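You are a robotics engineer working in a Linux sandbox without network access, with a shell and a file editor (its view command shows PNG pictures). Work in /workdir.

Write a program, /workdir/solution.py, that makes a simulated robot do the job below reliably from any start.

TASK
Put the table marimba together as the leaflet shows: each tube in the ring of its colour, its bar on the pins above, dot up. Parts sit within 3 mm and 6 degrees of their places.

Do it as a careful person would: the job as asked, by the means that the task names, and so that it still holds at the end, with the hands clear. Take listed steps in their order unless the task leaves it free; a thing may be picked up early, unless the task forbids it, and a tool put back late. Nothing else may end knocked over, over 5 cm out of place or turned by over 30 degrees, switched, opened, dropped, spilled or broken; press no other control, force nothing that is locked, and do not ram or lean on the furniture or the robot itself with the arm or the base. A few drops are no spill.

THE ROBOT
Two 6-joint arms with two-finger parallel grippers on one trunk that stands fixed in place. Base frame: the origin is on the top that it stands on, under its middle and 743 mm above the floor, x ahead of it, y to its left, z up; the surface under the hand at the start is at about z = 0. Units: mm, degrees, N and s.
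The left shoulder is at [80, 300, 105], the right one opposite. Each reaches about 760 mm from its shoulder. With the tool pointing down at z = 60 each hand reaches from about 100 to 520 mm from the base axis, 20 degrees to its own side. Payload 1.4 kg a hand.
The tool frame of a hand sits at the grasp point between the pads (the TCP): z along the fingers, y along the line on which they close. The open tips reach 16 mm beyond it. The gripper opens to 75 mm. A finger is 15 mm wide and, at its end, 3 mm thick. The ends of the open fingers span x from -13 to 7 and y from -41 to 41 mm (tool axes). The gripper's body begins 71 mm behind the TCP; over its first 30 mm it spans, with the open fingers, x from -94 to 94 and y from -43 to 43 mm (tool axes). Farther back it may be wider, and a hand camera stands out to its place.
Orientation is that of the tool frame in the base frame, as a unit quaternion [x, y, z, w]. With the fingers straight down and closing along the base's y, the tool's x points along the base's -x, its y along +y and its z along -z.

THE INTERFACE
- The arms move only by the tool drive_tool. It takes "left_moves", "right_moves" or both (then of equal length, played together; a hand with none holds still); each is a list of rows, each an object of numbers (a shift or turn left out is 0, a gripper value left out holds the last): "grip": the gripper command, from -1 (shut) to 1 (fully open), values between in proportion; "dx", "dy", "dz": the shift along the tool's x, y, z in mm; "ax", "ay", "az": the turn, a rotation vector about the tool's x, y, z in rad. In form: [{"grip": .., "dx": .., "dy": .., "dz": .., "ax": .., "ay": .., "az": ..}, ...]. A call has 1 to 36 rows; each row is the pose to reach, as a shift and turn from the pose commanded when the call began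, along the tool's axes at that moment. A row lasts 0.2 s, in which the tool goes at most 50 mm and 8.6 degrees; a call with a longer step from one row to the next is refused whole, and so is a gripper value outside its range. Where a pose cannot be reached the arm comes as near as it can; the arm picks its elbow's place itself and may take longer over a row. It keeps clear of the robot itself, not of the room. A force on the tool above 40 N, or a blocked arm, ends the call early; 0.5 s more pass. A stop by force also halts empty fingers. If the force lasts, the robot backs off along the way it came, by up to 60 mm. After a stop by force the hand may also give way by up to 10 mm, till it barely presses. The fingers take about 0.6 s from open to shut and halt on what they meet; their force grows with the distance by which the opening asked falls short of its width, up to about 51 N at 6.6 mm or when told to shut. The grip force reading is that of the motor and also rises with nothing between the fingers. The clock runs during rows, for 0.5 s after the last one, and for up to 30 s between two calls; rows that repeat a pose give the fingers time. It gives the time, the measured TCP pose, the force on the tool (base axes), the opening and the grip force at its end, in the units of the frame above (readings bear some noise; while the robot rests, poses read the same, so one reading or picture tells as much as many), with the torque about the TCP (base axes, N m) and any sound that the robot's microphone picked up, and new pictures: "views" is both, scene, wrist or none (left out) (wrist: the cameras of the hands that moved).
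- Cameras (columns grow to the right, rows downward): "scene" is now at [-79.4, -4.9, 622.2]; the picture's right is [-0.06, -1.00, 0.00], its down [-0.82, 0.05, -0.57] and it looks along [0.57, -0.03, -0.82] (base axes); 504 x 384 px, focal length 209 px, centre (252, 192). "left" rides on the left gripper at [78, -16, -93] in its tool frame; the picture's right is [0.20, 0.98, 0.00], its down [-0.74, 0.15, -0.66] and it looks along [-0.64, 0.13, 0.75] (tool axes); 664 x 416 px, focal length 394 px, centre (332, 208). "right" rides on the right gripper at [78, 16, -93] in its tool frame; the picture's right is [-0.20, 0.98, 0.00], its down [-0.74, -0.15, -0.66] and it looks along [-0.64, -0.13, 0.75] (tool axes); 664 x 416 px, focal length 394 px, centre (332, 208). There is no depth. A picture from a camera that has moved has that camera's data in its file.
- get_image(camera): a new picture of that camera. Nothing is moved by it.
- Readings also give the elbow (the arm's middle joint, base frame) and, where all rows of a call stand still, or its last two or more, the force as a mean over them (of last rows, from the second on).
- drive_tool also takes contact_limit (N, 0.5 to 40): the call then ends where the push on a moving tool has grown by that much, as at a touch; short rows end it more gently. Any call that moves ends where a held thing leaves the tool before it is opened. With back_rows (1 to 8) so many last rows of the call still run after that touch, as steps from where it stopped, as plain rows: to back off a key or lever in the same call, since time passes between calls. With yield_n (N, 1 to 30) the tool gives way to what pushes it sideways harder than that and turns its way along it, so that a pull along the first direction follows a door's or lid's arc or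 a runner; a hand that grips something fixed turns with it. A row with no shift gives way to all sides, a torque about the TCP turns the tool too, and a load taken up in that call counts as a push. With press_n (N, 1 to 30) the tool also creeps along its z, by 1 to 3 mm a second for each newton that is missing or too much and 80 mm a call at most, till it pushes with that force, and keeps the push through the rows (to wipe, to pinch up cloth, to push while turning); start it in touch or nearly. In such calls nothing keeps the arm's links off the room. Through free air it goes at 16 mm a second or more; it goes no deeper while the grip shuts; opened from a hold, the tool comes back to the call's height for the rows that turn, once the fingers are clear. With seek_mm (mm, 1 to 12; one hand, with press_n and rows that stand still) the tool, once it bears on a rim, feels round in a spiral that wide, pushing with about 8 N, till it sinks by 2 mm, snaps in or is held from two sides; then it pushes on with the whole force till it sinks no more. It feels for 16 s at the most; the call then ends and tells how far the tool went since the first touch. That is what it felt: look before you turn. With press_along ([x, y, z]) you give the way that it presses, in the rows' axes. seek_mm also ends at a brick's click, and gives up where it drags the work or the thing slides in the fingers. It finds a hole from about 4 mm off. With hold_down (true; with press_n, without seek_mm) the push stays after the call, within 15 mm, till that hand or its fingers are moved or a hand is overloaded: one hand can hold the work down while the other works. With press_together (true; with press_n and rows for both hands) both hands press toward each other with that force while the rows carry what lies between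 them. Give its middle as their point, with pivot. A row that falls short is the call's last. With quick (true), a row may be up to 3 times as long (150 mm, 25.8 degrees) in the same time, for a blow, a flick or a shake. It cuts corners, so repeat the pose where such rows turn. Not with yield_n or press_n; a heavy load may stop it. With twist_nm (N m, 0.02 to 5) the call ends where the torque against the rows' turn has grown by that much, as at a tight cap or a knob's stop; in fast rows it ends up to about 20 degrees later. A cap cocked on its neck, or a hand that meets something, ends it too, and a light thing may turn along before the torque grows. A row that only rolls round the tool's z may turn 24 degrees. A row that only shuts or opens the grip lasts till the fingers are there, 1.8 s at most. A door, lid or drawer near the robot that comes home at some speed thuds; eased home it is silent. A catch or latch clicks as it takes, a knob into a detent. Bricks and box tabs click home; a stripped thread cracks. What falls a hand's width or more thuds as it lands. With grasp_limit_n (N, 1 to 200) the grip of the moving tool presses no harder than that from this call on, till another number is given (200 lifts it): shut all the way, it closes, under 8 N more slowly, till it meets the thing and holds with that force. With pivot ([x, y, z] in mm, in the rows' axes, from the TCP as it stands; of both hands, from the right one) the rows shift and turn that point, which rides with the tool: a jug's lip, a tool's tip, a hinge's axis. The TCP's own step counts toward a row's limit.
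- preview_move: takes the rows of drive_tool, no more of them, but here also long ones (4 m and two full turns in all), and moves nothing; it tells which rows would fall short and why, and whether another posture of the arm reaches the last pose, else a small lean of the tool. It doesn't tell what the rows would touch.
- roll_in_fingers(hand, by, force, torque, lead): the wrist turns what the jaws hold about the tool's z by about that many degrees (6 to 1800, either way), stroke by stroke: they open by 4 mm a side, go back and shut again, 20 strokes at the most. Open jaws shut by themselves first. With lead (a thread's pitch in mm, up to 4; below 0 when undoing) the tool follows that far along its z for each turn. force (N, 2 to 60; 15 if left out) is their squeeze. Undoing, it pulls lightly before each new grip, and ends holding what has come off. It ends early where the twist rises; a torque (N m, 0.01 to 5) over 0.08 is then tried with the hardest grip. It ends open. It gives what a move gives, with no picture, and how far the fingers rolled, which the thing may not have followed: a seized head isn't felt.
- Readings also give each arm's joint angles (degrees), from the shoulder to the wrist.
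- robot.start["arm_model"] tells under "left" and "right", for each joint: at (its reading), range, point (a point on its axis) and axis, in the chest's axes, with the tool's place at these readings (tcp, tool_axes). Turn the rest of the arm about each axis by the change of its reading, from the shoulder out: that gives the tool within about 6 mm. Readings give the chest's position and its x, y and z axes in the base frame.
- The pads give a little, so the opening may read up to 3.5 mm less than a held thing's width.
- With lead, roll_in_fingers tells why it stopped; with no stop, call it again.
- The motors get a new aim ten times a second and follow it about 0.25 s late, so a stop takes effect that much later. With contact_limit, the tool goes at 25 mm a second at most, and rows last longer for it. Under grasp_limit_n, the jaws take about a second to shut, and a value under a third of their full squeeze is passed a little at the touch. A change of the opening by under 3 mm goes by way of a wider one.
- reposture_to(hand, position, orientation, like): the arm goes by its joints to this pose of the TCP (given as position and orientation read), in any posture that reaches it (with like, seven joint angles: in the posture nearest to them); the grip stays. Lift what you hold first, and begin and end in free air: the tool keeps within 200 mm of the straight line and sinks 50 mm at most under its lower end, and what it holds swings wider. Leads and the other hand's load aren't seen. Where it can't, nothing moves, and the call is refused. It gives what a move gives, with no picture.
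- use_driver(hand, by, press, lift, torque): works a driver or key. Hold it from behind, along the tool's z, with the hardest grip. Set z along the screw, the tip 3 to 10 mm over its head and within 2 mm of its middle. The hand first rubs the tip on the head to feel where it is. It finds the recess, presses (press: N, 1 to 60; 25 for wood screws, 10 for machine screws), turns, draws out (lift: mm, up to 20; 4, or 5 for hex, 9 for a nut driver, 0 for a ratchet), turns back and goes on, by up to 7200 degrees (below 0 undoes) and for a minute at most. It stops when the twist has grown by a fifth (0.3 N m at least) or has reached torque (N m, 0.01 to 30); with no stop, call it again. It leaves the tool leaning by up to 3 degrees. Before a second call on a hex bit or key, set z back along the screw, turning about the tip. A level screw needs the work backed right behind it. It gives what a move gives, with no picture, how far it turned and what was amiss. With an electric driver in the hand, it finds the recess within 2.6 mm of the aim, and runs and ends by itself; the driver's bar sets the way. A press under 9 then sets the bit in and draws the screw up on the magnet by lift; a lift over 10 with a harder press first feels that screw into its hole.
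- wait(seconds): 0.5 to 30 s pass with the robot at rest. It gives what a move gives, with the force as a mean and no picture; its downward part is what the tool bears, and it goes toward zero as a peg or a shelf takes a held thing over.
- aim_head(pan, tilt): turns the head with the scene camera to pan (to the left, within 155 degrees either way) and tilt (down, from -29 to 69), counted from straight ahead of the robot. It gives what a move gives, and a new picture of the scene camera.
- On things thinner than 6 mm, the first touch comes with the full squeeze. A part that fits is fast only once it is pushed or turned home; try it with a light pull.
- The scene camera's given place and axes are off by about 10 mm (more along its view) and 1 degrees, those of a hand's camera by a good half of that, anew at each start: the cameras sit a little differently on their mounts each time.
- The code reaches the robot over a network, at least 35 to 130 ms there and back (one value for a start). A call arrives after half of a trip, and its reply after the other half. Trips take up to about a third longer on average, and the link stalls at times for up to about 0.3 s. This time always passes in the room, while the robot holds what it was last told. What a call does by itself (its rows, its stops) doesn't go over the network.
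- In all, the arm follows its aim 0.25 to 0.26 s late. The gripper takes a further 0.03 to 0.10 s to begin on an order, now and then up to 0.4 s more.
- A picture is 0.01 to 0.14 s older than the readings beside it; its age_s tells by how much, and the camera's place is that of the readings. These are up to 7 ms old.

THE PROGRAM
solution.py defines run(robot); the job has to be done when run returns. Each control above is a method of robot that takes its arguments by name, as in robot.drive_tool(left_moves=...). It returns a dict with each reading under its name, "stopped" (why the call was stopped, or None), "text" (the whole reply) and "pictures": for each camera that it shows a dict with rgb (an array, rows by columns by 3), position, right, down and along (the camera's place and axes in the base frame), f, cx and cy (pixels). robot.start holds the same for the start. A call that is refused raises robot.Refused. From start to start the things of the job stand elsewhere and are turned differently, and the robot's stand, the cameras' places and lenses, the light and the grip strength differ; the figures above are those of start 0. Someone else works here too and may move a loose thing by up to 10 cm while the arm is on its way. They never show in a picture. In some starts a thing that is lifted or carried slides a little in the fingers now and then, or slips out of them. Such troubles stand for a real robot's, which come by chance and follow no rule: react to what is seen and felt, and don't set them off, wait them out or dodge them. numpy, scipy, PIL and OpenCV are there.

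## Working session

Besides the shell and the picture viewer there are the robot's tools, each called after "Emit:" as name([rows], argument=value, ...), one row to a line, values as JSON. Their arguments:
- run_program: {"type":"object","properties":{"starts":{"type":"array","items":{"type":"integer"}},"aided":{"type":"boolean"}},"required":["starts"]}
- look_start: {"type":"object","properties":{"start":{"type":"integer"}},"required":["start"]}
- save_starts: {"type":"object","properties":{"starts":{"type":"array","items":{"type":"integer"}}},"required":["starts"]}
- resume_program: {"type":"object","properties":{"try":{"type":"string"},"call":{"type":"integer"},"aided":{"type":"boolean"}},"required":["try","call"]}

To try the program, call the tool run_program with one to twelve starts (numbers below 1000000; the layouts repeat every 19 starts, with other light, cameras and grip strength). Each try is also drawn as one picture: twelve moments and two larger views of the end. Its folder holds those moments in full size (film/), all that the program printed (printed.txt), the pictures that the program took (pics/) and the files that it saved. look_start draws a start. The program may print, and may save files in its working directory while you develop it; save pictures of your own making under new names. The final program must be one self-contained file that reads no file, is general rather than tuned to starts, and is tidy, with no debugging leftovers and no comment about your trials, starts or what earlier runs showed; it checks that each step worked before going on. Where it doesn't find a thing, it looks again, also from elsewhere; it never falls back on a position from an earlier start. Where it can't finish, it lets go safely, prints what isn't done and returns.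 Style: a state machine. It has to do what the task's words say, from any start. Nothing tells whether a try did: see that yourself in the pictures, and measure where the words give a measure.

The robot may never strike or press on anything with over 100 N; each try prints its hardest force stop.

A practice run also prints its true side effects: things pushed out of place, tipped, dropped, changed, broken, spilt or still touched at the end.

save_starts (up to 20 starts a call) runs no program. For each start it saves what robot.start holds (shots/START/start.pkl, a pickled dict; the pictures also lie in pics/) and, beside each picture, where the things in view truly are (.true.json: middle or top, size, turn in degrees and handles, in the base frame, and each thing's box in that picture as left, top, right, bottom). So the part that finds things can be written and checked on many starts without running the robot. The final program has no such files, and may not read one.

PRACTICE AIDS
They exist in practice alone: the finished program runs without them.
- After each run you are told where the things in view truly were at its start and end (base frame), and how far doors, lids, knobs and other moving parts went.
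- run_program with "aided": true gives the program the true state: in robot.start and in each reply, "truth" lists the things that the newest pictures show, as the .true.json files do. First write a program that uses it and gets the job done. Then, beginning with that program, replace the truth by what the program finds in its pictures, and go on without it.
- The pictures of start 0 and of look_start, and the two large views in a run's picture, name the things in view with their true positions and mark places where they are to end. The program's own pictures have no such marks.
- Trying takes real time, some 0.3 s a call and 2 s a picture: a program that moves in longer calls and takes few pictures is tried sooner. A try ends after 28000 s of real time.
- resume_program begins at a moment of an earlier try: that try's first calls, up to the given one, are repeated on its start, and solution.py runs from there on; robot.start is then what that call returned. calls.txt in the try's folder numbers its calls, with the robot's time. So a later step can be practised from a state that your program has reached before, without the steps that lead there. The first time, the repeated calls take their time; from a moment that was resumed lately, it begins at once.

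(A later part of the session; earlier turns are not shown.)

Emit:
run_program(starts=[18], aided=true)

```text
start 18: the program crashed; ended at 103 s after 42 calls; force stops 1, the hardest at 40 N; side effects: mb frame is still touched; picture: runs/012_start18/film.png
truly, at the start (base frame, mm): marimba frame middle [320.0, -10.0, 81.0], turned -2.0 degrees; red-collared tube middle [265.0, 365.0, 53.0], turned -106.0 degrees; red-dotted bar middle [387.0, -203.0, 8.0], turned 110.0 degrees; orange-collared tube middle [377.0, -449.0, 47.0], turned 74.0 degrees; orange-dotted bar middle [173.0, 183.0, 8.0], turned 113.0 degrees; yellow-collared tube middle [346.0, 402.0, 40.0], turned 73.0 degrees; yellow-dotted bar middle [233.0, -365.0, 8.0], turned 104.0 degrees; green-collared tube middle [452.0, 464.0, 35.0], turned -80.0 degrees; green-dotted bar middle [292.0, -523.0, 8.0], turned -87.0 degrees; blue-collared tube middle [253.0, -192.0, 31.0], turned -23.0 degrees; blue-dotted bar middle [433.0, 252.0, 8.0], turned -80.0 degrees; leaflet middle [654.0, 297.0, 133.0], turned -89.0 degrees; beeswax tin lid middle [660.0, -240.0, 27.0], turned -90.0 degrees; beeswax tin middle [660.0, -240.0, 15.0], turned -90.0 degrees; marimba mallet middle [640.0, -420.0, 11.0], turned -86.0 degrees; marimba mallet middle [640.0, -470.0, 11.0], turned -95.0 degrees
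truly, at the end (base frame, mm): marimba frame middle [266.0, 39.0, 81.0], turned -1.0 degrees; red-collared tube middle [198.0, -94.0, 17.0], turned -171.0 degrees; red-dotted bar middle [387.0, -203.0, 8.0], turned 110.0 degrees; orange-collared tube middle [377.0, -449.0, 47.0], turned 74.0 degrees; orange-dotted bar middle [173.0, 183.0, 8.0], turned 113.0 degrees; yellow-collared tube middle [346.0, 402.0, 40.0], turned 73.0 degrees; yellow-dotted bar middle [233.0, -365.0, 8.0], turned 104.0 degrees; green-dotted bar middle [292.0, -523.0, 8.0], turned -87.0 degrees; blue-collared tube middle [253.0, -192.0, 31.0], turned -23.0 degrees; blue-dotted bar middle [433.0, 252.0, 8.0], turned -80.0 degrees
ed tube q 0.79 122 chi 9.0 [-1.2  0.1 -2.1  0.1  0.  -1.2]
  miss 2.7479590835632672
  width 34.1
  local-G [-1.   1.  -1.9  0.1  0.1 -1. ]
  held red tube q 0.87 117 chi 4.8 [-0.8 -1.6 -2.1  1.1 -0.3  0. ]
  held red tube q 0.87 119 chi 0.1 [ 0.  -0.1 -0.  -0.1 -0.1  0. ]
  over frame q 0.12 21 chi 15.9 [-27.4   2.2 -17.5   0.8   3.    4.3]
  held red tube q 0.87 119 chi 0.6 [ 0.   0.   0.  -0.1  0.   0. ]
  hover frame q 0.07 29 chi 0.2 [ 1.1  0.  -1.1  0.2 -0.  -0.3]
  miss 14.29
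  held red tube q 0.86 118 chi 1.4 [ 0.  -0.   0.  -0.1  0.   0. ]
  hover frame q 0.06 23 chi 34.7 [  0.8  21.  -24.8   2.4   3.2   4.8]
  miss 11.48
  held red tube q 0.87 117 chi 1.6 [ 0.1 -0.1  0.1 -0.1  0.   0. ]
  hover frame q 0.08 35 chi 31.5 [-19.4  -0.6 -26.2   1.7   3.5   3.6]
  miss 9.73
  held red tube q 0.1 13 chi 0.2 [-0.  -0.1 -0.1 -0.  -0.   0. ]
  engage frame q 0.08 39 chi 0.9 [ 1.9 -0.2  1.1  0.2 -0.5 -1.1]
  off [[-1.5, -7.9, 4.1]] [ 0.2 -0.9  2. ]
  held red tube q 0.18 24 chi 2.2 [ 0.   0.3 -0.   0.1 -0.   0. ]
  down frame q 0.04 15 chi 20.2 [  0.8 -16.6  20.3  -2.3  -2.3  -2.5]
  off [[33.7, -81.4, 72.8]] [ 0.1 -3.  14.2]
Traceback (most recent call last):
  File "solution.py", line 1042, in run
    a.set_opening(50); p.put(F,p.seat@s2,spread(1,1)); a.line_to(a.place()@pose((0,0,-60)),look=True); observe(a,F,'after'); observe(a,p,'seated')
                                                       ~~~~~~~~~^^^^^^^^^^^^^^^^^^^^^^^^^^^^^^^^^^^^^
  File "solution.py", line 881, in line_to
    return self.drive(np.clip(postures, self.chain.low + 0.5, self.chain.high - 0.5), **options)
           ~~~~~~~~~~^^^^^^^^^^^^^^^^^^^^^^^^^^^^^^^^^^^^^^^^^^^^^^^^^^^^^^^^^^^^^^^^^^^^^^^^^^^
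  File "solution.py", line 854, in drive
    if self.send(aims[k:k + 36], opening, look and last, **limits):
       ~~~~~~~~~^^^^^^^^^^^^^^^^^^^^^^^^^^^^^^^^^^^^^^^^^^^^^^^^^^
  File "solution.py", line 869, in send
    reply = self.robot.drive_tool(**{self.side + "_moves": rows}, views="wrist" if look else "none", **limits)
Refused: row 1 steps farther than a row can; nothing moved
```

```bash
cd /workdir && head -22 runs/012_start18/printed.txt; ls runs/012_start18/pics | tr '\n' ' '; cat runs/012_start18/calls.txt | sed -n 20,32p
```

```text
  cal frame q 0.41 216 chi 7.2 [20.1 27.1  2.9  1.2 -2.1 -0.2]
  cal frame q 0.25 90 chi 6.4 [ -8.6 -30.2   3.   -2.    1.8  -2.2]
  cal frame q 0.41 135 chi 13.9 [-22.8   0.3 -23.3   4.9   0.   -4.5]
  cal frame q 0.39 202 chi 14.6 [ 8.6 45.2 -3.8  2.7 -2.1 -0.1]
  cal frame q 0.2 111 chi 4.7 [-32.5  22.4   4.    3.5   2.7  -0.4]
  cal frame q 0.25 114 chi 4.9 [-21.2  32.2   0.9   3.4   3.2  -1.4]
  cal frame q 0.28 88 chi 22.8 [-31.3  49.9 -12.2   2.9   8.1   0. ]
  cal frame q 0.26 132 chi 9.5 [-21.8  42.3   5.7   6.4   1.8  -0.8]
red tube left 4.2 [-4.  0. -4.] 25
  look red tube q 0.79 87 chi 4.1 [-3.  -7.9  8.1 -0.7  0.2 -1.3]
  near red tube q 0.79 103 chi 3.9 [-1.3 -0.1 -1.5  0.1  0.1  0.2]
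  at red tube q 0.79 122 chi 9.0 [-1.2  0.1 -2.1  0.1  0.  -1.2]
  miss 2.7479590835632672
  width 34.1
  local-G [-1.   1.  -1.9  0.1  0.1 -1. ]
  held red tube q 0.87 117 chi 4.8 [-0.8 -1.6 -2.1  1.1 -0.3  0. ]
  held red tube q 0.87 119 chi 0.1 [ 0.  -0.1 -0.  -0.1 -0.1  0. ]
  over frame q 0.12 21 chi 15.9 [-27.4   2.2 -17.5   0.8   3.    4.3]
  held red tube q 0.87 119 chi 0.6 [ 0.   0.   0.  -0.1  0.   0. ]
  hover frame q 0.07 29 chi 0.2 [ 1.1  0.  -1.1  0.2 -0.  -0.3]
  miss 14.29
  held red tube q 0.86 118 chi 1.4 [ 0.  -0.   0.  -0.1  0.   0. ]
000_left.json 000_left.png 000_right.json 000_right.png 000_scene.json 000_scene.png 004_scene.json 004_scene.png 005_left.json 005_left.png 006_left.json 006_left.png 008_left.json 008_left.png 011_left.json 011_left.png 014_right.json 014_right.png 015_right.json 015_right.png 017_right.json 017_right.png 019_right.json 019_right.png 023_left.json 023_left.png 027_left.json 027_left.png 029_left.json 029_left.png 031_left.json 031_left.png 033_left.json 033_left.png 040_left.json 040_left.png 046_left.json 046_left.png 052_left.json 052_left.png 053_left.json 053_left.png 055_left.json 055_left.png 20 65.5 s get_image
21 67.7 s drive_tool
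22 69.3 s drive_tool
23 74.5 s drive_tool
24 77.2 s drive_tool
25 78.5 s drive_tool
26 79.9 s drive_tool
27 81.3 s drive_tool
28 81.4 s get_image
29 83.6 s drive_tool
30 85.0 s drive_tool
31 86.4 s drive_tool
32 87.8 s drive_tool
```

View /workdir/runs/012_start18/film.png

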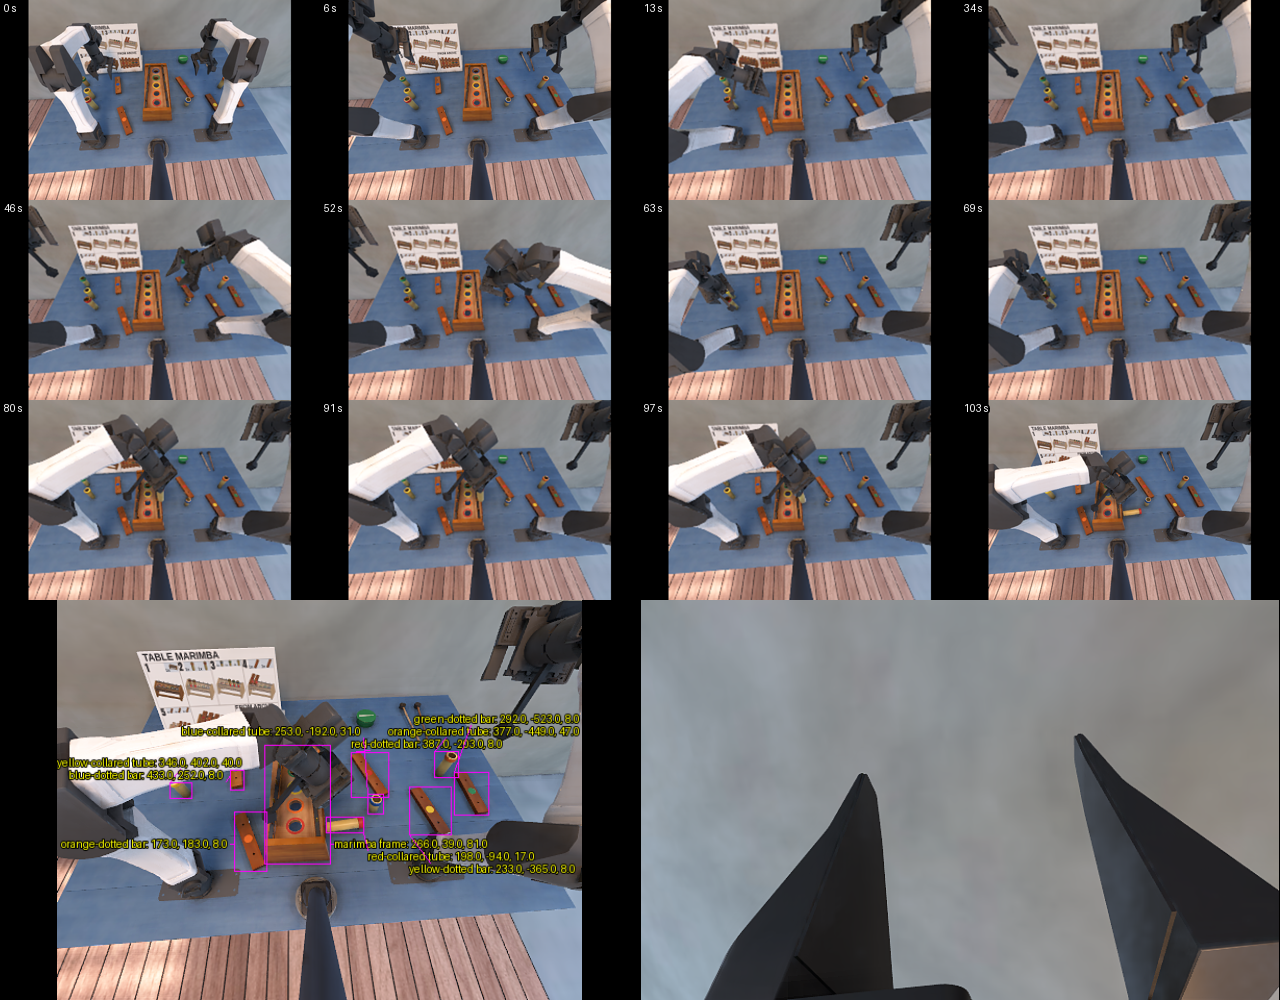

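Emit:
save_starts(starts=[19,20,21,22,23,24,25,26,27,28,29,30,31,32,33,34,35,36,37,38])

```text
shots/19: start.pkl, pics/000_scene.true.json, pics/000_right.true.json, pics/000_left.true.json
shots/20: start.pkl, pics/000_scene.true.json, pics/000_right.true.json, pics/000_left.true.json
shots/21: start.pkl, pics/000_scene.true.json, pics/000_right.true.json, pics/000_left.true.json
shots/22: start.pkl, pics/000_scene.true.json, pics/000_right.true.json, pics/000_left.true.json
shots/23: start.pkl, pics/000_scene.true.json, pics/000_right.true.json, pics/000_left.true.json
shots/24: start.pkl, pics/000_scene.true.json, pics/000_right.true.json, pics/000_left.true.json
shots/25: start.pkl, pics/000_scene.true.json, pics/000_right.true.json, pics/000_left.true.json
shots/26: start.pkl, pics/000_scene.true.json, pics/000_right.true.json, pics/000_left.true.json
shots/27: start.pkl, pics/000_scene.true.json, pics/000_right.true.json, pics/000_left.true.json
shots/28: start.pkl, pics/000_scene.true.json, pics/000_right.true.json, pics/000_left.true.json
shots/29: start.pkl, pics/000_scene.true.json, pics/000_right.true.json, pics/000_left.true.json
shots/30: start.pkl, pics/000_scene.true.json, pics/000_right.true.json, pics/000_left.true.json
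shots/31: start.pkl, pics/000_scene.true.json, pics/000_right.true.json, pics/000_left.true.json
shots/32: start.pkl, pics/000_scene.true.json, pics/000_right.true.json, pics/000_left.true.json
shots/33: start.pkl, pics/000_scene.true.json, pics/000_right.true.json, pics/000_left.true.json
shots/34: start.pkl, pics/000_scene.true.json, pics/000_right.true.json, pics/000_left.true.json
shots/35: start.pkl, pics/000_scene.true.json, pics/000_right.true.json, pics/000_left.true.json
shots/36: start.pkl, pics/000_scene.true.json, pics/000_right.true.json, pics/000_left.true.json
shots/37: start.pkl, pics/000_scene.true.json, pics/000_right.true.json, pics/000_left.true.json
shots/38: start.pkl, pics/000_scene.true.json, pics/000_right.true.json, pics/000_left.true.json
```

Emit:
save_starts(starts=[39,40,41,42,43,44,45,46,47,48,49,50,51,52,53,54,55,56,57,58])

```text
shots/39: start.pkl, pics/000_scene.true.json, pics/000_right.true.json, pics/000_left.true.json
shots/40: start.pkl, pics/000_scene.true.json, pics/000_right.true.json, pics/000_left.true.json
shots/41: start.pkl, pics/000_scene.true.json, pics/000_right.true.json, pics/000_left.true.json
shots/42: start.pkl, pics/000_scene.true.json, pics/000_right.true.json, pics/000_left.true.json
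shots/43: start.pkl, pics/000_scene.true.json, pics/000_right.true.json, pics/000_left.true.json
shots/44: start.pkl, pics/000_scene.true.json, pics/000_right.true.json, pics/000_left.true.json
shots/45: start.pkl, pics/000_scene.true.json, pics/000_right.true.json, pics/000_left.true.json
shots/46: start.pkl, pics/000_scene.true.json, pics/000_right.true.json, pics/000_left.true.json
shots/47: start.pkl, pics/000_scene.true.json, pics/000_right.true.json, pics/000_left.true.json
shots/48: start.pkl, pics/000_scene.true.json, pics/000_right.true.json, pics/000_left.true.json
shots/49: start.pkl, pics/000_scene.true.json, pics/000_right.true.json, pics/000_left.true.json
shots/50: start.pkl, pics/000_scene.true.json, pics/000_right.true.json, pics/000_left.true.json
shots/51: start.pkl, pics/000_scene.true.json, pics/000_right.true.json, pics/000_left.true.json
shots/52: start.pkl, pics/000_scene.true.json, pics/000_right.true.json, pics/000_left.true.json
shots/53: start.pkl, pics/000_scene.true.json, pics/000_right.true.json, pics/000_left.true.json
shots/54: start.pkl, pics/000_scene.true.json, pics/000_right.true.json, pics/000_left.true.json
shots/55: start.pkl, pics/000_scene.true.json, pics/000_right.true.json, pics/000_left.true.json
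shots/56: start.pkl, pics/000_scene.true.json, pics/000_right.true.json, pics/000_left.true.json
shots/57: start.pkl, pics/000_scene.true.json, pics/000_right.true.json, pics/000_left.true.json
shots/58: start.pkl, pics/000_scene.true.json, pics/000_right.true.json, pics/000_left.true.json
```

```bash
cd /workdir; ls; ls src dev runs; wc -l src/*.py; cat src/10_geometry.py
```

```text
__pycache__
dev
pics
runs
shots
solution.py
src
start0
view
dev:
_all.py
base.py
cal1.py
cal2.py
crop.py
e1.py
e2.py
e3.py
e4.py
e5.py
f1.py
feas.py
feas2.py
fing1.py
fing2.py
fing3.py
grid.py
h1.py
k1.py
k2.py
kin.py
layouts.py
lib.py
mk.sh
mont.py
plot.py
sfm1.py
sfm2.py
t1.py
t2.py
t3.py
t4.py
top.py
vis0.py

runs:
002_start1
003_start0
004_start2
005_start4
006_start4
007_start18
007_start7
008_start13
008_start37
009_start13
009_start37
010_start13
011_start18
012_start18

src:
10_geometry.py
20_fit.py
30_models.py
40_chain.py
45_belief.py
47_things.py
50_arm.py
55_plan.py
  178 src/10_geometry.py
  226 src/20_fit.py
  125 src/30_models.py
   74 src/40_chain.py
   66 src/45_belief.py
   81 src/47_things.py
  160 src/50_arm.py
   74 src/55_plan.py
  984 total
"""Puts the table marimba together: five tubes into their rings, then five bars onto their pins.

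The arms' readings are off by degrees, so each step is steered by the hand's own camera: models of
the frame, the parts and the fingers are fitted to the edges in its pictures. Units: mm, degrees, N.
"""
import copy
import itertools
from collections import namedtuple

import cv2
import numpy as np
from scipy.linalg import block_diag
from scipy.spatial.transform import Rotation

X, Y, Z = np.eye(3)

# The leaflet's order, from the frame's red end to its blue end.
COLOURS = ("red", "orange", "yellow", "green", "blue")
TUBE_LENGTHS = (106.0, 94.0, 79.0, 70.0, 62.0)
BAR_LENGTHS = (190.0, 179.0, 168.0, 157.0, 146.0)

# The frame: origin on the table under its middle, x from the red end to the blue end.
PITCH, SHELF_Z, RAIL_Z, PIN_Z = 56.0, 126.0, 141.0, 162.0
RING_OUT, RING_IN, PIN_RADIUS, RAIL_HALF = 22.3, 16.0, 2.0, 5.3
SHELF_HALF, END_IN, END_OUT, END_HALF, END_Z = 66.0, 148.0, 164.0, 85.0, 139.0
NODE = 0.276

# A tube: origin in the middle of its top, z up. A bar: origin in its dot, x along it, z up.
COLLAR_RADIUS, COLLAR_HEIGHT, TUBE_RADIUS, RIM_RADIUS, BORE_RADIUS = 18.0, 10.0, 14.0, 14.5, 11.0
BAR_HALF, BAR_THICK, DOT_RADIUS, HOLE_RADIUS = 18.0, 15.0, 12.0, 3.3


def unit(v):
    return v / np.maximum(np.linalg.norm(v, axis=-1, keepdims=True), 1e-9)


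def skew(v):
    return np.cross(np.eye(3), v)


def turn(axis, degrees):
    """The rotation, or the rotations, about a unit axis."""
    a, K = np.radians(degrees)[..., None, None], skew(axis)
    return np.eye(3) + np.sin(a) * K + (1 - np.cos(a)) * (K @ K)


def pose(position=(0, 0, 0), rotation=np.eye(3)):
    T = np.zeros(np.broadcast_shapes(np.shape(position)[:-1], np.shape(rotation)[:-2]) + (4, 4))
    T[..., :3, :3], T[..., :3, 3], T[..., 3, 3] = rotation, position, 1
    return T


def turned(axis, degrees):
    return pose(rotation=turn(axis, degrees))


def flat_pose(x, y, z, yaw=0.0):
    return pose(np.stack(np.broadcast_arrays(x, y, z), axis=-1), turn(Z, yaw))


def inverse(T):
    return np.linalg.inv(T)


def apply(T, points):
    points = np.asarray(points, float)
    shift = T[..., :3, 3] if points.ndim == 1 else T[..., None, :3, 3]
    return points @ np.swapaxes(T[..., :3, :3], -1, -2) + shift


def yaw_of(T):
    return np.degrees(np.arctan2(T[..., 1, 0], T[..., 0, 0]))


def angle_between(a, b):
    return np.degrees(np.arccos(np.clip((unit(a) * unit(b)).sum(axis=-1), -1, 1)))


def wrap(degrees, period=360.0):
    return (degrees + period / 2) % period - period / 2


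def screw_matrix(spin):
    a, K = max(np.linalg.norm(spin), 1e-4), skew(spin)
    return np.eye(3) + (1 - np.cos(a)) / a ** 2 * K + (a - np.sin(a)) / a ** 3 * (K @ K)


def from_twist(twist):
    """The pose that a screw motion (shift in mm, turn in rad) leads to."""
    return pose(screw_matrix(twist[3:]) @ twist[:3], Rotation.from_rotvec(twist[3:]).as_matrix())


def to_twist(T):
    spin = Rotation.from_matrix(T[:3, :3]).as_rotvec()
    return np.r_[np.linalg.solve(screw_matrix(spin), T[:3, 3]), spin]


def adjoint(T):
    """Carries a twist from the axes of T to those in which T is given."""
    A = np.zeros((6, 6))
    A[:3, :3] = A[3:, 3:] = T[:3, :3]
    A[:3, 3:] = skew(T[:3, 3]) @ T[:3, :3]
    return A


def spread(shift, degrees):
    """A twist's covariance from standard deviations (one for all axes, or three)."""
    return np.diag(np.r_[np.ones(3) * shift, np.ones(3) * np.radians(degrees)] ** 2)


def carried(T, covariance):
    A = adjoint(T)
    return A @ covariance @ A.T


def densified(points, step):
    """A polyline with no step longer than the given one in any coordinate."""
    result = [np.array(points[:1], float)]
        n = max(1, int(np.ceil(np.abs(b - a).max() / step)))
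        result.append(a + (b - a) * (np.arange(1, n + 1) / n)[:, None])
    return np.vstack(result)


# A box with its half sizes, or an upright cylinder within that box.
Solid = namedtuple("Solid", "pose half round", defaults=[False])


def box(low, high):
    low, high = np.array(low, float), np.array(high, float)
    return Solid(pose((low + high) / 2), (high - low) / 2)


def cylinder(x, y, low, high, radius):
    return Solid(pose((x, y, (low + high) / 2)), np.array([radius, radius, (high - low) / 2]), True)


def corners(solid):
    return apply(solid.pose, np.array(list(itertools.product((-1, 1), repeat=3))) * solid.half)


def moved(T, solids):
    return [solid._replace(pose=T @ solid.pose) for solid in solids]


def hidden(eye, points, solids, grown=-0.6):
    """Which of the points lie behind one of the solids."""
    result = np.zeros(len(points), bool)
    for solid in solids:
        T = inverse(solid.pose)
        start, half = apply(T, eye), np.maximum(solid.half + grown, 0.1)
        ray = apply(T, points) - start
        ray[np.abs(ray) < 1e-9] = 1e-9
        t0, t1 = (-half - start) / ray, (half - start) / ray
        near, far = np.minimum(t0, t1).max(axis=1), np.maximum(t0, t1).min(axis=1)
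        if solid.round:
            speed = (ray[:, :2] ** 2).sum(axis=1)
            middle = -(ray[:, :2] @ start[:2]) / speed
            within = np.sqrt(np.maximum(middle ** 2 - (start[:2] @ start[:2] - half[0] ** 2) / speed, 0))
            near, far = np.maximum(near, middle - within), np.minimum(far, middle + within)
        result |= (near < far) & (near < 1) & (far > 0)
    return result


def clearance(points, solids, enough=60.0):
    """Each point's distance from the nearest solid, below zero inside, and no more than enough."""
    flat = points.reshape(-1, 3)
    result = np.full(len(flat), enough)
    for solid in solids if len(flat) else ():
        d = (flat - solid.pose[:3, 3]) @ solid.pose[:3, :3]
        beyond = np.abs(d) - solid.half
        close = np.flatnonzero((beyond[:, 0] < enough) & (beyond[:, 1] < enough) & (beyond[:, 2] < enough))
        beyond = beyond[close]
        if solid.round:
            beyond = np.c_[np.hypot(d[close, 0], d[close, 1]) - solid.half[0], beyond[:, 2]]
        distance = np.linalg.norm(np.maximum(beyond, 0), axis=1) + np.minimum(beyond.max(axis=1), 0)
        result[close] = np.minimum(result[close], distance)
    return result.reshape(points.shape[:-1])
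```

```bash
cd /workdir; cat src/20_fit.py src/30_models.py
```

```text
# ---------------------------------------------------------------- fitting edge models to pictures

# Edges hold, for each sample: its place, the edge's direction, the way out of the thing's surface,
# the colour step (Lab, inside less outside; zero where any step will do) and the length it stands for.
Edges = namedtuple("Edges", "points along outward step length")
Fit = namedtuple("Fit", "pose information quality support")
LAB_WEIGHTS = np.array([0.6, 1.0, 1.0], np.float32)
ANY = np.zeros(3)


def edges(points, along, outward, step, length):
    n = len(points)
    columns = [np.broadcast_to(v, (n, 3)) for v in (points, along, outward, unit(step * LAB_WEIGHTS))]
    return Edges(*columns, np.full(n, length))


def joined(parts):
    return Edges(*(np.concatenate(column) for column in zip(*parts)))


def chosen(model, keep):
    return Edges(*(column[keep] for column in model))


def placed(T, model):
    R = T[:3, :3].T
    return Edges(apply(T, model.points), model.along @ R, model.outward @ R, model.step, model.length)


def line(start, end, outward, step, spacing=4.0):
    start, end = np.array(start, float), np.array(end, float)
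    length = np.linalg.norm(end - start)
    n = max(1, int(round(length / spacing)))
    points = start + (end - start) * ((np.arange(n) + 0.5) / n)[:, None]
    return edges(points, unit(end - start), outward, step, length / n)


def circle(centre, radius, step, n=36):
    a = np.arange(n) * 2 * np.pi / n
    out = np.stack([np.cos(a), np.sin(a), 0 * a], axis=1)
    return edges(np.array(centre) + radius * out, np.cross(Z, out), out, step, 2 * np.pi * radius / n)


def flanks(eye, x, y, low, high, radius, step, spacing):
    """The two outlines of an upright cylinder."""
    to_eye = np.array([eye[0] - x, eye[1] - y, 0.0])
    c = min(radius / max(np.linalg.norm(to_eye), 1e-6), 1.0)
    front = unit(to_eye)
    parts = []
    for side in (1, -1):
        out = c * front + side * np.sqrt(1 - c * c) * np.cross(Z, front)
        foot = np.array([x, y, 0.0]) + radius * out
        parts.append(line(foot + low * Z, foot + high * Z, out, step, spacing))
    return joined(parts)


def to_lab(rgb):
    return cv2.cvtColor(np.asarray(rgb, np.float32) / 255, cv2.COLOR_RGB2Lab)


class Picture:
    """One picture with its lens. Poses handed to it are those of a thing in the camera's axes."""

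    def __init__(self, shot):
        self.rgb = np.asarray(shot["rgb"])
        self.size = np.array(self.rgb.shape[1::-1])
        self.f, self.centre = shot["f"], np.array([shot["cx"], shot["cy"]]) - 0.5
        axes = np.array([shot["right"], shot["down"], shot["along"]]).T
        self.told = pose(shot["position"], Rotation.from_matrix(axes).as_matrix())
        self.lab = cv2.GaussianBlur(to_lab(self.rgb) * LAB_WEIGHTS, (0, 0), 0.6)
        self.blind = np.zeros(self.rgb.shape[:2], np.uint8)
        self._slopes = {}

    def project(self, Q):
        return self.f * Q[..., :2] / np.maximum(Q[..., 2:], 1.0) + self.centre

    def open_at(self, uv, border=3):
        inside = np.all((uv > border) & (uv < self.size - 1 - border), axis=-1)
        i = np.clip(uv, 0, self.size - 1).astype(int)
        return inside & (self.blind[i[..., 1], i[..., 0]] == 0)

    def covered(self, T, hulls, border=3):
        """The mask of convex solids, each given by its corners."""
        mask = np.zeros_like(self.blind)
        for corners in hulls:
            uv = np.clip(self.project(apply(T, corners)), -5000, 5000)
            cv2.fillConvexPoly(mask, cv2.convexHull(np.round(uv).astype(np.int32)), 1)
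        return cv2.dilate(mask, np.ones((2 * border + 1,) * 2, np.uint8))

    def but(self, blind=None, lab=None):
        """A copy that is blind in more places, or has other colours."""
        other = copy.copy(self)
        other.blind = self.blind if blind is None else self.blind | blind
        other.lab = self.lab if lab is None else lab.astype(np.float32)
        other._slopes = {}
        return other

    def colours(self, uv):
        uv = np.asarray(uv, np.float32)
        return cv2.remap(self.lab, uv[..., 0], uv[..., 1], cv2.INTER_CUBIC, borderMode=cv2.BORDER_REPLICATE)

    def slopes(self, scale):
        """Colour gradients of bounded size, in a picture that is smaller by the scale."""
        if scale not in self._slopes:
            small = cv2.resize(self.lab, None, fx=1 / scale, fy=1 / scale, interpolation=cv2.INTER_AREA)
            g = np.dstack([cv2.Sobel(small, cv2.CV_32F, 1, 0) / 4, cv2.Sobel(small, cv2.CV_32F, 0, 1) / 4])
            g /= np.sqrt((g * g).sum(axis=2, keepdims=True) + 12.0 ** 2)
            g[cv2.resize(self.blind, small.shape[1::-1], interpolation=cv2.INTER_NEAREST) > 0] = 0
            self._slopes[scale] = cv2.GaussianBlur(g, (0, 0), 0.7)
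        return self._slopes[scale]

    def trace(self, model, T):
        """Where the samples fall, their normals, their weights and how they move with the pose."""
        Q = apply(T, model.points)
        uv = self.project(Q)
        tangent = (self.project(Q + 0.1 * model.along @ T[:3, :3].T) - uv) * 10
        outward = self.project(Q + 0.1 * model.outward @ T[:3, :3].T) - uv
        normal = unit(tangent[:, ::-1] * [-1, 1])
        normal *= np.where((normal * outward).sum(axis=1) < 0, -1, 1)[:, None]
        weight = np.minimum(np.linalg.norm(tangent, axis=1) * model.length / 6, 1.5) * (Q[:, 2] > 25)
        depth = np.maximum(Q[:, 2:], 1.0)
        du = self.f / depth * (X - Q[:, :1] / depth * Z)
        dv = self.f / depth * (Y - Q[:, 1:2] / depth * Z)
        J = np.stack([np.hstack([du, np.cross(Q, du)]), np.hstack([dv, np.cross(Q, dv)])], axis=1)
        return uv, normal, weight, J

    def search(self, model, T, covariance, tries=80):
        """The pose within the uncertainty whose edges agree best with the picture's."""
        uv, _, weight, J = self.trace(model, T)
        keep = np.flatnonzero((weight > 0) & np.all(np.abs(uv - self.centre) < self.size / 2 + 30, axis=1))
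        if len(keep) < 8:
            return T
        keep = keep[::1 + len(keep) // 350]
        model, J, share = chosen(model, keep), J[keep], weight[keep] / weight[keep].sum()
        root = np.linalg.cholesky(covariance + 1e-12 * np.eye(6))
        A = J @ root
        mean = np.einsum("n,nij->ij", share, A)
        reach = float(np.clip(2.7 * np.linalg.norm(mean, 2), 3, 110))
        rest = ((A - mean) * np.sqrt(share)[:, None, None]).reshape(-1, 6)
        _, sizes, ways = np.linalg.svd(rest, full_matrices=False)
        scale = 3 if reach > 40 and self.f > 300 else 2 if reach > 12 and self.f > 300 else 1
        pitch = 2.2 * scale
        while np.prod(2 * np.round(2.2 * sizes / pitch) + 1) > 2 * tries:
            pitch *= 1.15
        steps = [np.arange(-round(2.2 * s / pitch), round(2.2 * s / pitch) + 1) * pitch / max(s, 1e-6) for s in sizes]
        grid = np.array([g for g in itertools.product(*steps) if np.linalg.norm(g) < 2.9]) @ ways
        r = int(reach / scale) + 1
        slopes = np.pad(self.slopes(scale), ((2 * r, 2 * r), (2 * r, 2 * r), (0, 0)))
        shifts = np.dstack(np.meshgrid(np.arange(-r, r + 1), np.arange(-r, r + 1))) * float(scale)
        undo = np.linalg.pinv(mean)
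        best = (-np.inf, None)
        for g in grid:
            g = g - undo @ (mean @ g)
            trial = from_twist(root @ g) @ T
            uv, normal, _, _ = self.trace(model, trial)
            kernel = -(normal[:, :, None] * model.step[:, None, :]).reshape(-1, 6) * share[:, None]
            corner = np.round((uv + 0.5) / scale - 0.5).astype(int) + r
            ok = np.all((corner >= 0) & (corner < np.array(slopes.shape[1::-1]) - 2 * r), axis=1)
            score = np.zeros((2 * r + 1, 2 * r + 1), np.float32)
            for (u, v), k in zip(corner[ok], kernel[ok].astype(np.float32)):
                score += slopes[v:v + 2 * r + 1, u:u + 2 * r + 1] @ k
            score = score * np.exp(-0.015 * (((shifts @ undo.T + g) ** 2).sum(axis=2)))
            i = np.unravel_index(score.argmax(), score.shape)
            if score[i] > best[0]:
                best = (score[i], uv + shifts[i], trial)
        _, goal, trial = best
        prior = np.linalg.inv(root @ root.T)
        for _ in range(3):
            uv, _, _, J = self.trace(model, trial)
            H = np.einsum("n,nij,nik->jk", share, J, J) + prior
            b = np.einsum("n,nij,ni->j", share, J, goal - uv) - prior @ to_twist(trial @ inverse(T))
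            trial = from_twist(np.linalg.solve(H, b)) @ trial
        return trial

    def nearest_edges(self, model, uv, normal, reach):
        """For each sample, the offset along its normal of the best colour step, and how good that is."""
        offsets = np.arange(-reach - 1.25, reach + 1.26, 0.5)
        spots = uv[:, None] + offsets[None, :, None] * normal[:, None]
        side = normal[:, None, ::-1] * [-1, 1]
        profile = (self.colours(spots) * 2 + self.colours(spots + side) + self.colours(spots - side)) / 4
        step = profile[:, :-3] - profile[:, 3:]
        offsets = offsets[:-3] + 0.75
        size = np.linalg.norm(step, axis=2)
        signed = np.any(model.step != 0, axis=1)[:, None]
        response = np.where(signed, np.einsum("nkc,nc->nk", step, model.step), 0.8 * size)
        before, here, after = response[:, :-2], response[:, 1:-1], response[:, 2:]
        merit = np.clip(here / np.sqrt(size[:, 1:-1] ** 2 + 5.0 ** 2), 0, None) ** 1.5
        merit *= (here >= before) & (here > after)
        j = (merit * np.exp(-0.5 * (offsets[1:-1] / reach) ** 2)).argmax(axis=1)
        at = np.arange(len(j)), j
        fine = 0.25 * (before[at] - after[at]) / np.minimum(before[at] - 2 * here[at] + after[at], -1e-6)
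        return offsets[1:-1][j] + np.clip(fine, -0.25, 0.25), merit[at]

    def refine(self, shape, T, prior_pose, covariance, reaches=(7, 5, 3, 2, 2)):
        """Pulls the model onto the picture's edges; shape(eye) gives the edges seen from a place."""
        prior = np.linalg.inv(covariance + 1e-12 * np.eye(6))
        fit = Fit(T, np.zeros((6, 6)), 0.0, 0.0)
        for reach in reaches:
            model = shape(inverse(T)[:3, 3])
            uv, normal, weight, _ = self.trace(model, T)
            keep = self.open_at(uv) & (weight > 0)
            if keep.sum() < 6:
                return Fit(T, np.zeros((6, 6)), 0.0, 0.0)
            model, uv, normal, weight = chosen(model, keep), uv[keep], normal[keep], weight[keep]
            offset, merit = self.nearest_edges(model, uv, normal, reach)
            goal = uv + offset[:, None] * normal
            trust = np.clip(merit / 0.4, 0, 1) * (merit > 0.08)
            for width in (reach / 2, reach / 3, reach / 3):
                uv, _, _, J = self.trace(model, T)
                miss = ((goal - uv) * normal).sum(axis=1)
                J = np.einsum("ni,nij->nj", normal, J)
                w = weight * trust / (1 + (miss / width) ** 2) ** 2 / max(1.0, reach / 2)
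                H = J.T @ (w[:, None] * J)
                b = J.T @ (w * miss) - prior @ to_twist(T @ inverse(prior_pose))
                T = from_twist(np.linalg.solve(H + prior, b)) @ T
            support = float((weight * trust * (np.abs(miss) < 1.0)).sum())
            fit = Fit(T, H, support / weight.sum(), support)
        return fit

    def find(self, shape, T, covariance, tries=80):
        """Fits a model whose pose is known as well as the covariance says (a twist in camera axes)."""
        start = self.search(shape(inverse(T)[:3, 3]), T, covariance, tries)
        fits = [self.refine(shape, s, T, covariance) for s in (start, T)]
        return max(fits, key=lambda fit: fit.support * fit.quality)


# ---------------------------------------------------------------- what the things look like

def lab_of(*rgb):
    return to_lab([[rgb]])[0, 0].astype(float)


PAINT = (lab_of(215, 55, 50), lab_of(240, 120, 55), lab_of(230, 195, 60), lab_of(55, 145, 95), lab_of(50, 90, 180))
TABLE, SHELF, OAK = lab_of(85, 115, 160), lab_of(195, 140, 100), lab_of(185, 110, 45)
ROSEWOOD, FELT, BAMBOO = lab_of(150, 80, 50), lab_of(70, 68, 72), lab_of(165, 145, 95)
CREAM, BORE, HOLE = lab_of(225, 195, 135), lab_of(85, 60, 25), lab_of(40, 20, 15)
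BRASS_STEP, FELT_STEP = np.array([0.0, -0.45, 1.0]), np.array([-1.6, -0.5, -0.4])


def seat_x(i):
    return PITCH * (i - 2)


def rail_y(x):
    return NODE * np.interp(x, (-10 * PITCH, 10 * PITCH), (BAR_LENGTHS[2] + 110, BAR_LENGTHS[2] - 110))


def frame_solids():
    solids = [box((-END_IN, -SHELF_HALF, SHELF_Z - 14), (END_IN, SHELF_HALF, SHELF_Z))]
    for side in (1, -1):
        middle = side * (END_IN + END_OUT) / 2
        solids.append(Solid(pose((middle, 0, END_Z / 2)), np.array([(END_OUT - END_IN) / 2, END_HALF, END_Z / 2])))
        slant = np.degrees(np.arctan2(side * (rail_y(PITCH) - rail_y(0)), PITCH))
        solids.append(Solid(flat_pose(0, side * rail_y(0), (SHELF_Z + RAIL_Z) / 2, slant),
                            np.array([END_IN + 2, RAIL_HALF, (RAIL_Z - SHELF_Z) / 2])))
    return solids


FRAME_SOLIDS = frame_solids()
PINS = [cylinder(seat_x(i), side * rail_y(seat_x(i)), RAIL_Z, PIN_Z, PIN_RADIUS) for i in range(5) for side in (1, -1)]


def frame_edges(eye):
    parts = []
    for i in range(5):
        centre = (seat_x(i), 0, SHELF_Z)
        parts.append(circle(centre, RING_OUT, PAINT[i] - SHELF))
        parts.append(circle(centre, RING_IN, SHELF - PAINT[i], 24))
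        for side in (1, -1):
            parts.append(flanks(eye, seat_x(i), side * rail_y(seat_x(i)), RAIL_Z + 2, PIN_Z - 4,
                                PIN_RADIUS, BRASS_STEP, 2.5))
    for side in (1, -1):
        for face in (1, -1):
            ends = [(x, side * rail_y(x) + face * RAIL_HALF, RAIL_Z) for x in (-END_IN, END_IN)]
            parts.append(line(*ends, face * Y, FELT_STEP, 7))
        if side * eye[1] < SHELF_HALF:
            parts.append(line((-140, side * SHELF_HALF, SHELF_Z), (140, side * SHELF_HALF, SHELF_Z),
                              side * Y, SHELF - TABLE, 10))
        if side * eye[0] < END_OUT:
            parts.append(line((side * END_OUT, -72, END_Z), (side * END_OUT, 72, END_Z), side * X, OAK - TABLE, 7))
    model = joined(parts)
    return chosen(model, ~hidden(eye, model.points, FRAME_SOLIDS))


def tube_edges(eye, i):
    length = TUBE_LENGTHS[i]
    parts = [circle(0 * Z, RIM_RADIUS, CREAM - PAINT[i]), circle(0 * Z, BORE_RADIUS, BORE - CREAM)]
    parts = parts if unit(eye)[2] > 0.15 else []
    body = flanks(eye, 0, 0, 6 - length, -COLLAR_HEIGHT - 2, TUBE_RADIUS, ANY, 4)
    ray = eye - body.points
    past = body.points + ray * ((-COLLAR_HEIGHT - body.points[:, 2:]) / ray[:, 2:])
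    parts.append(chosen(body, np.hypot(past[:, 0], past[:, 1]) > COLLAR_RADIUS + 1))
    parts.append(flanks(eye, 0, 0, 2 - COLLAR_HEIGHT, -2, COLLAR_RADIUS, ANY, 2))
    for z, facing in ((-0.7, -1), (0.7 - COLLAR_HEIGHT, 1)):
        ring = circle(z * Z, COLLAR_RADIUS - 0.3, ANY)
        parts.append(chosen(ring, facing * (ring.outward * unit(eye - ring.points)).sum(axis=1) > 0.15))
    return joined(parts)


def bar_edges(eye, i):
    half = np.array([BAR_LENGTHS[i] / 2, BAR_HALF])
    parts = [circle(0 * Z, DOT_RADIUS, PAINT[i] - ROSEWOOD)]
    for side in (1, -1):
        parts.append(circle(side * NODE * BAR_LENGTHS[i] * X, HOLE_RADIUS, HOLE - ROSEWOOD, 12))
        for k, (out, along) in enumerate(((side * X, Y), (side * Y, X))):
            middle = out * half[k] - (BAR_THICK if eye @ out > half[k] else 0) * Z
            parts.append(line(middle - along * (half[1 - k] - 3), middle + along * (half[1 - k] - 3), out, ANY, 4))
    return joined(parts)


# A finger's corners: x, distance outward from its pad, z.
FINGER = np.array([[6.8, 3.0, 15.4], [7.0, 7.6, -11.2], [7.0, 27.5, -58.8], [7.0, 27.5, -72.0],
                   [-4.1, 0.1, 15.8], [-16.6, 0.1, 2.0], [-50.9, 2.4, -35.7], [-98.0, 4.0, -52.0],
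                   [7.2, -0.3, 15.7], [7.0, 0.0, -11.2], [7.0, 0.0, -72.0], [-29.0, 1.0, -11.2]])
FINGER_GREY = lab_of(62, 60, 64)


def finger(side, opening):
    return (FINGER + opening / 2 * Y) * [1, side, 1]


def finger_edges(opening):
    """The outline of the open fingers as their own camera sees it."""
    parts = []
    for side in (1, -1):
        corner = finger(side, opening)
        for a, b, outward in ((0, 1, side * Y), (1, 2, side * Y), (4, 5, -X), (5, 6, -X), (0, 8, Z)):
            parts.append(line(0.88 * corner[a] + 0.12 * corner[b], 0.2 * corner[a] + 0.8 * corner[b], outward, -X, 2))
    return joined(parts)


def hand_hulls(opening):
    hulls = [corners(box((-94, -60, -80), (14, 60, -71)))]
    for side in (1, -1):
        corner = finger(side, opening)
        hulls += [corner[[0, 1, 4, 5, 8, 9, 11]], corner[[1, 2, 3, 6, 7, 9, 10, 11]]]
    return hulls


# Balls (x, y, z, radius) that cover a finger, with y counted outward from its pad, and the rest of the hand.
FINGER_BALLS = np.array([[4.5, 1.5, 13.5, 2.5], [-3, 1.5, 13.5, 2.5], [3, 2.5, 2, 4], [-12, 2.5, 1, 4], [2, 4, -12, 5],
                         [-25, 4, -14, 5], [-1, 9, -32, 9], [-42, 6, -35, 7], [-5, 15, -58, 14],
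                         [-35, 13, -58, 13], [-65, 9, -52, 11], [-90, 7, -56, 10]])
HAND_BALLS = np.array([[x, y, -80, 20] for x in (-78, -44, -8) for y in (-26, 26)]
                      + [[-44, 0, -110, 32], [-44, 0, -150, 34], [15, -5, -108, 10], [50, -10, -105, 10],
                         [86, -17, -101, 22]], float)
LINK_BALLS = {1: np.array([[0, 0, z, 45] for z in (130, 200, 264)], float),
              2: np.array([[-25, 0, z, 48] for z in (60, 125, 190)], float),
              3: np.array([[0, 0, 0, 45], [0, 0, 74, 38], [-50, 0, 74, 42]], float)}
```

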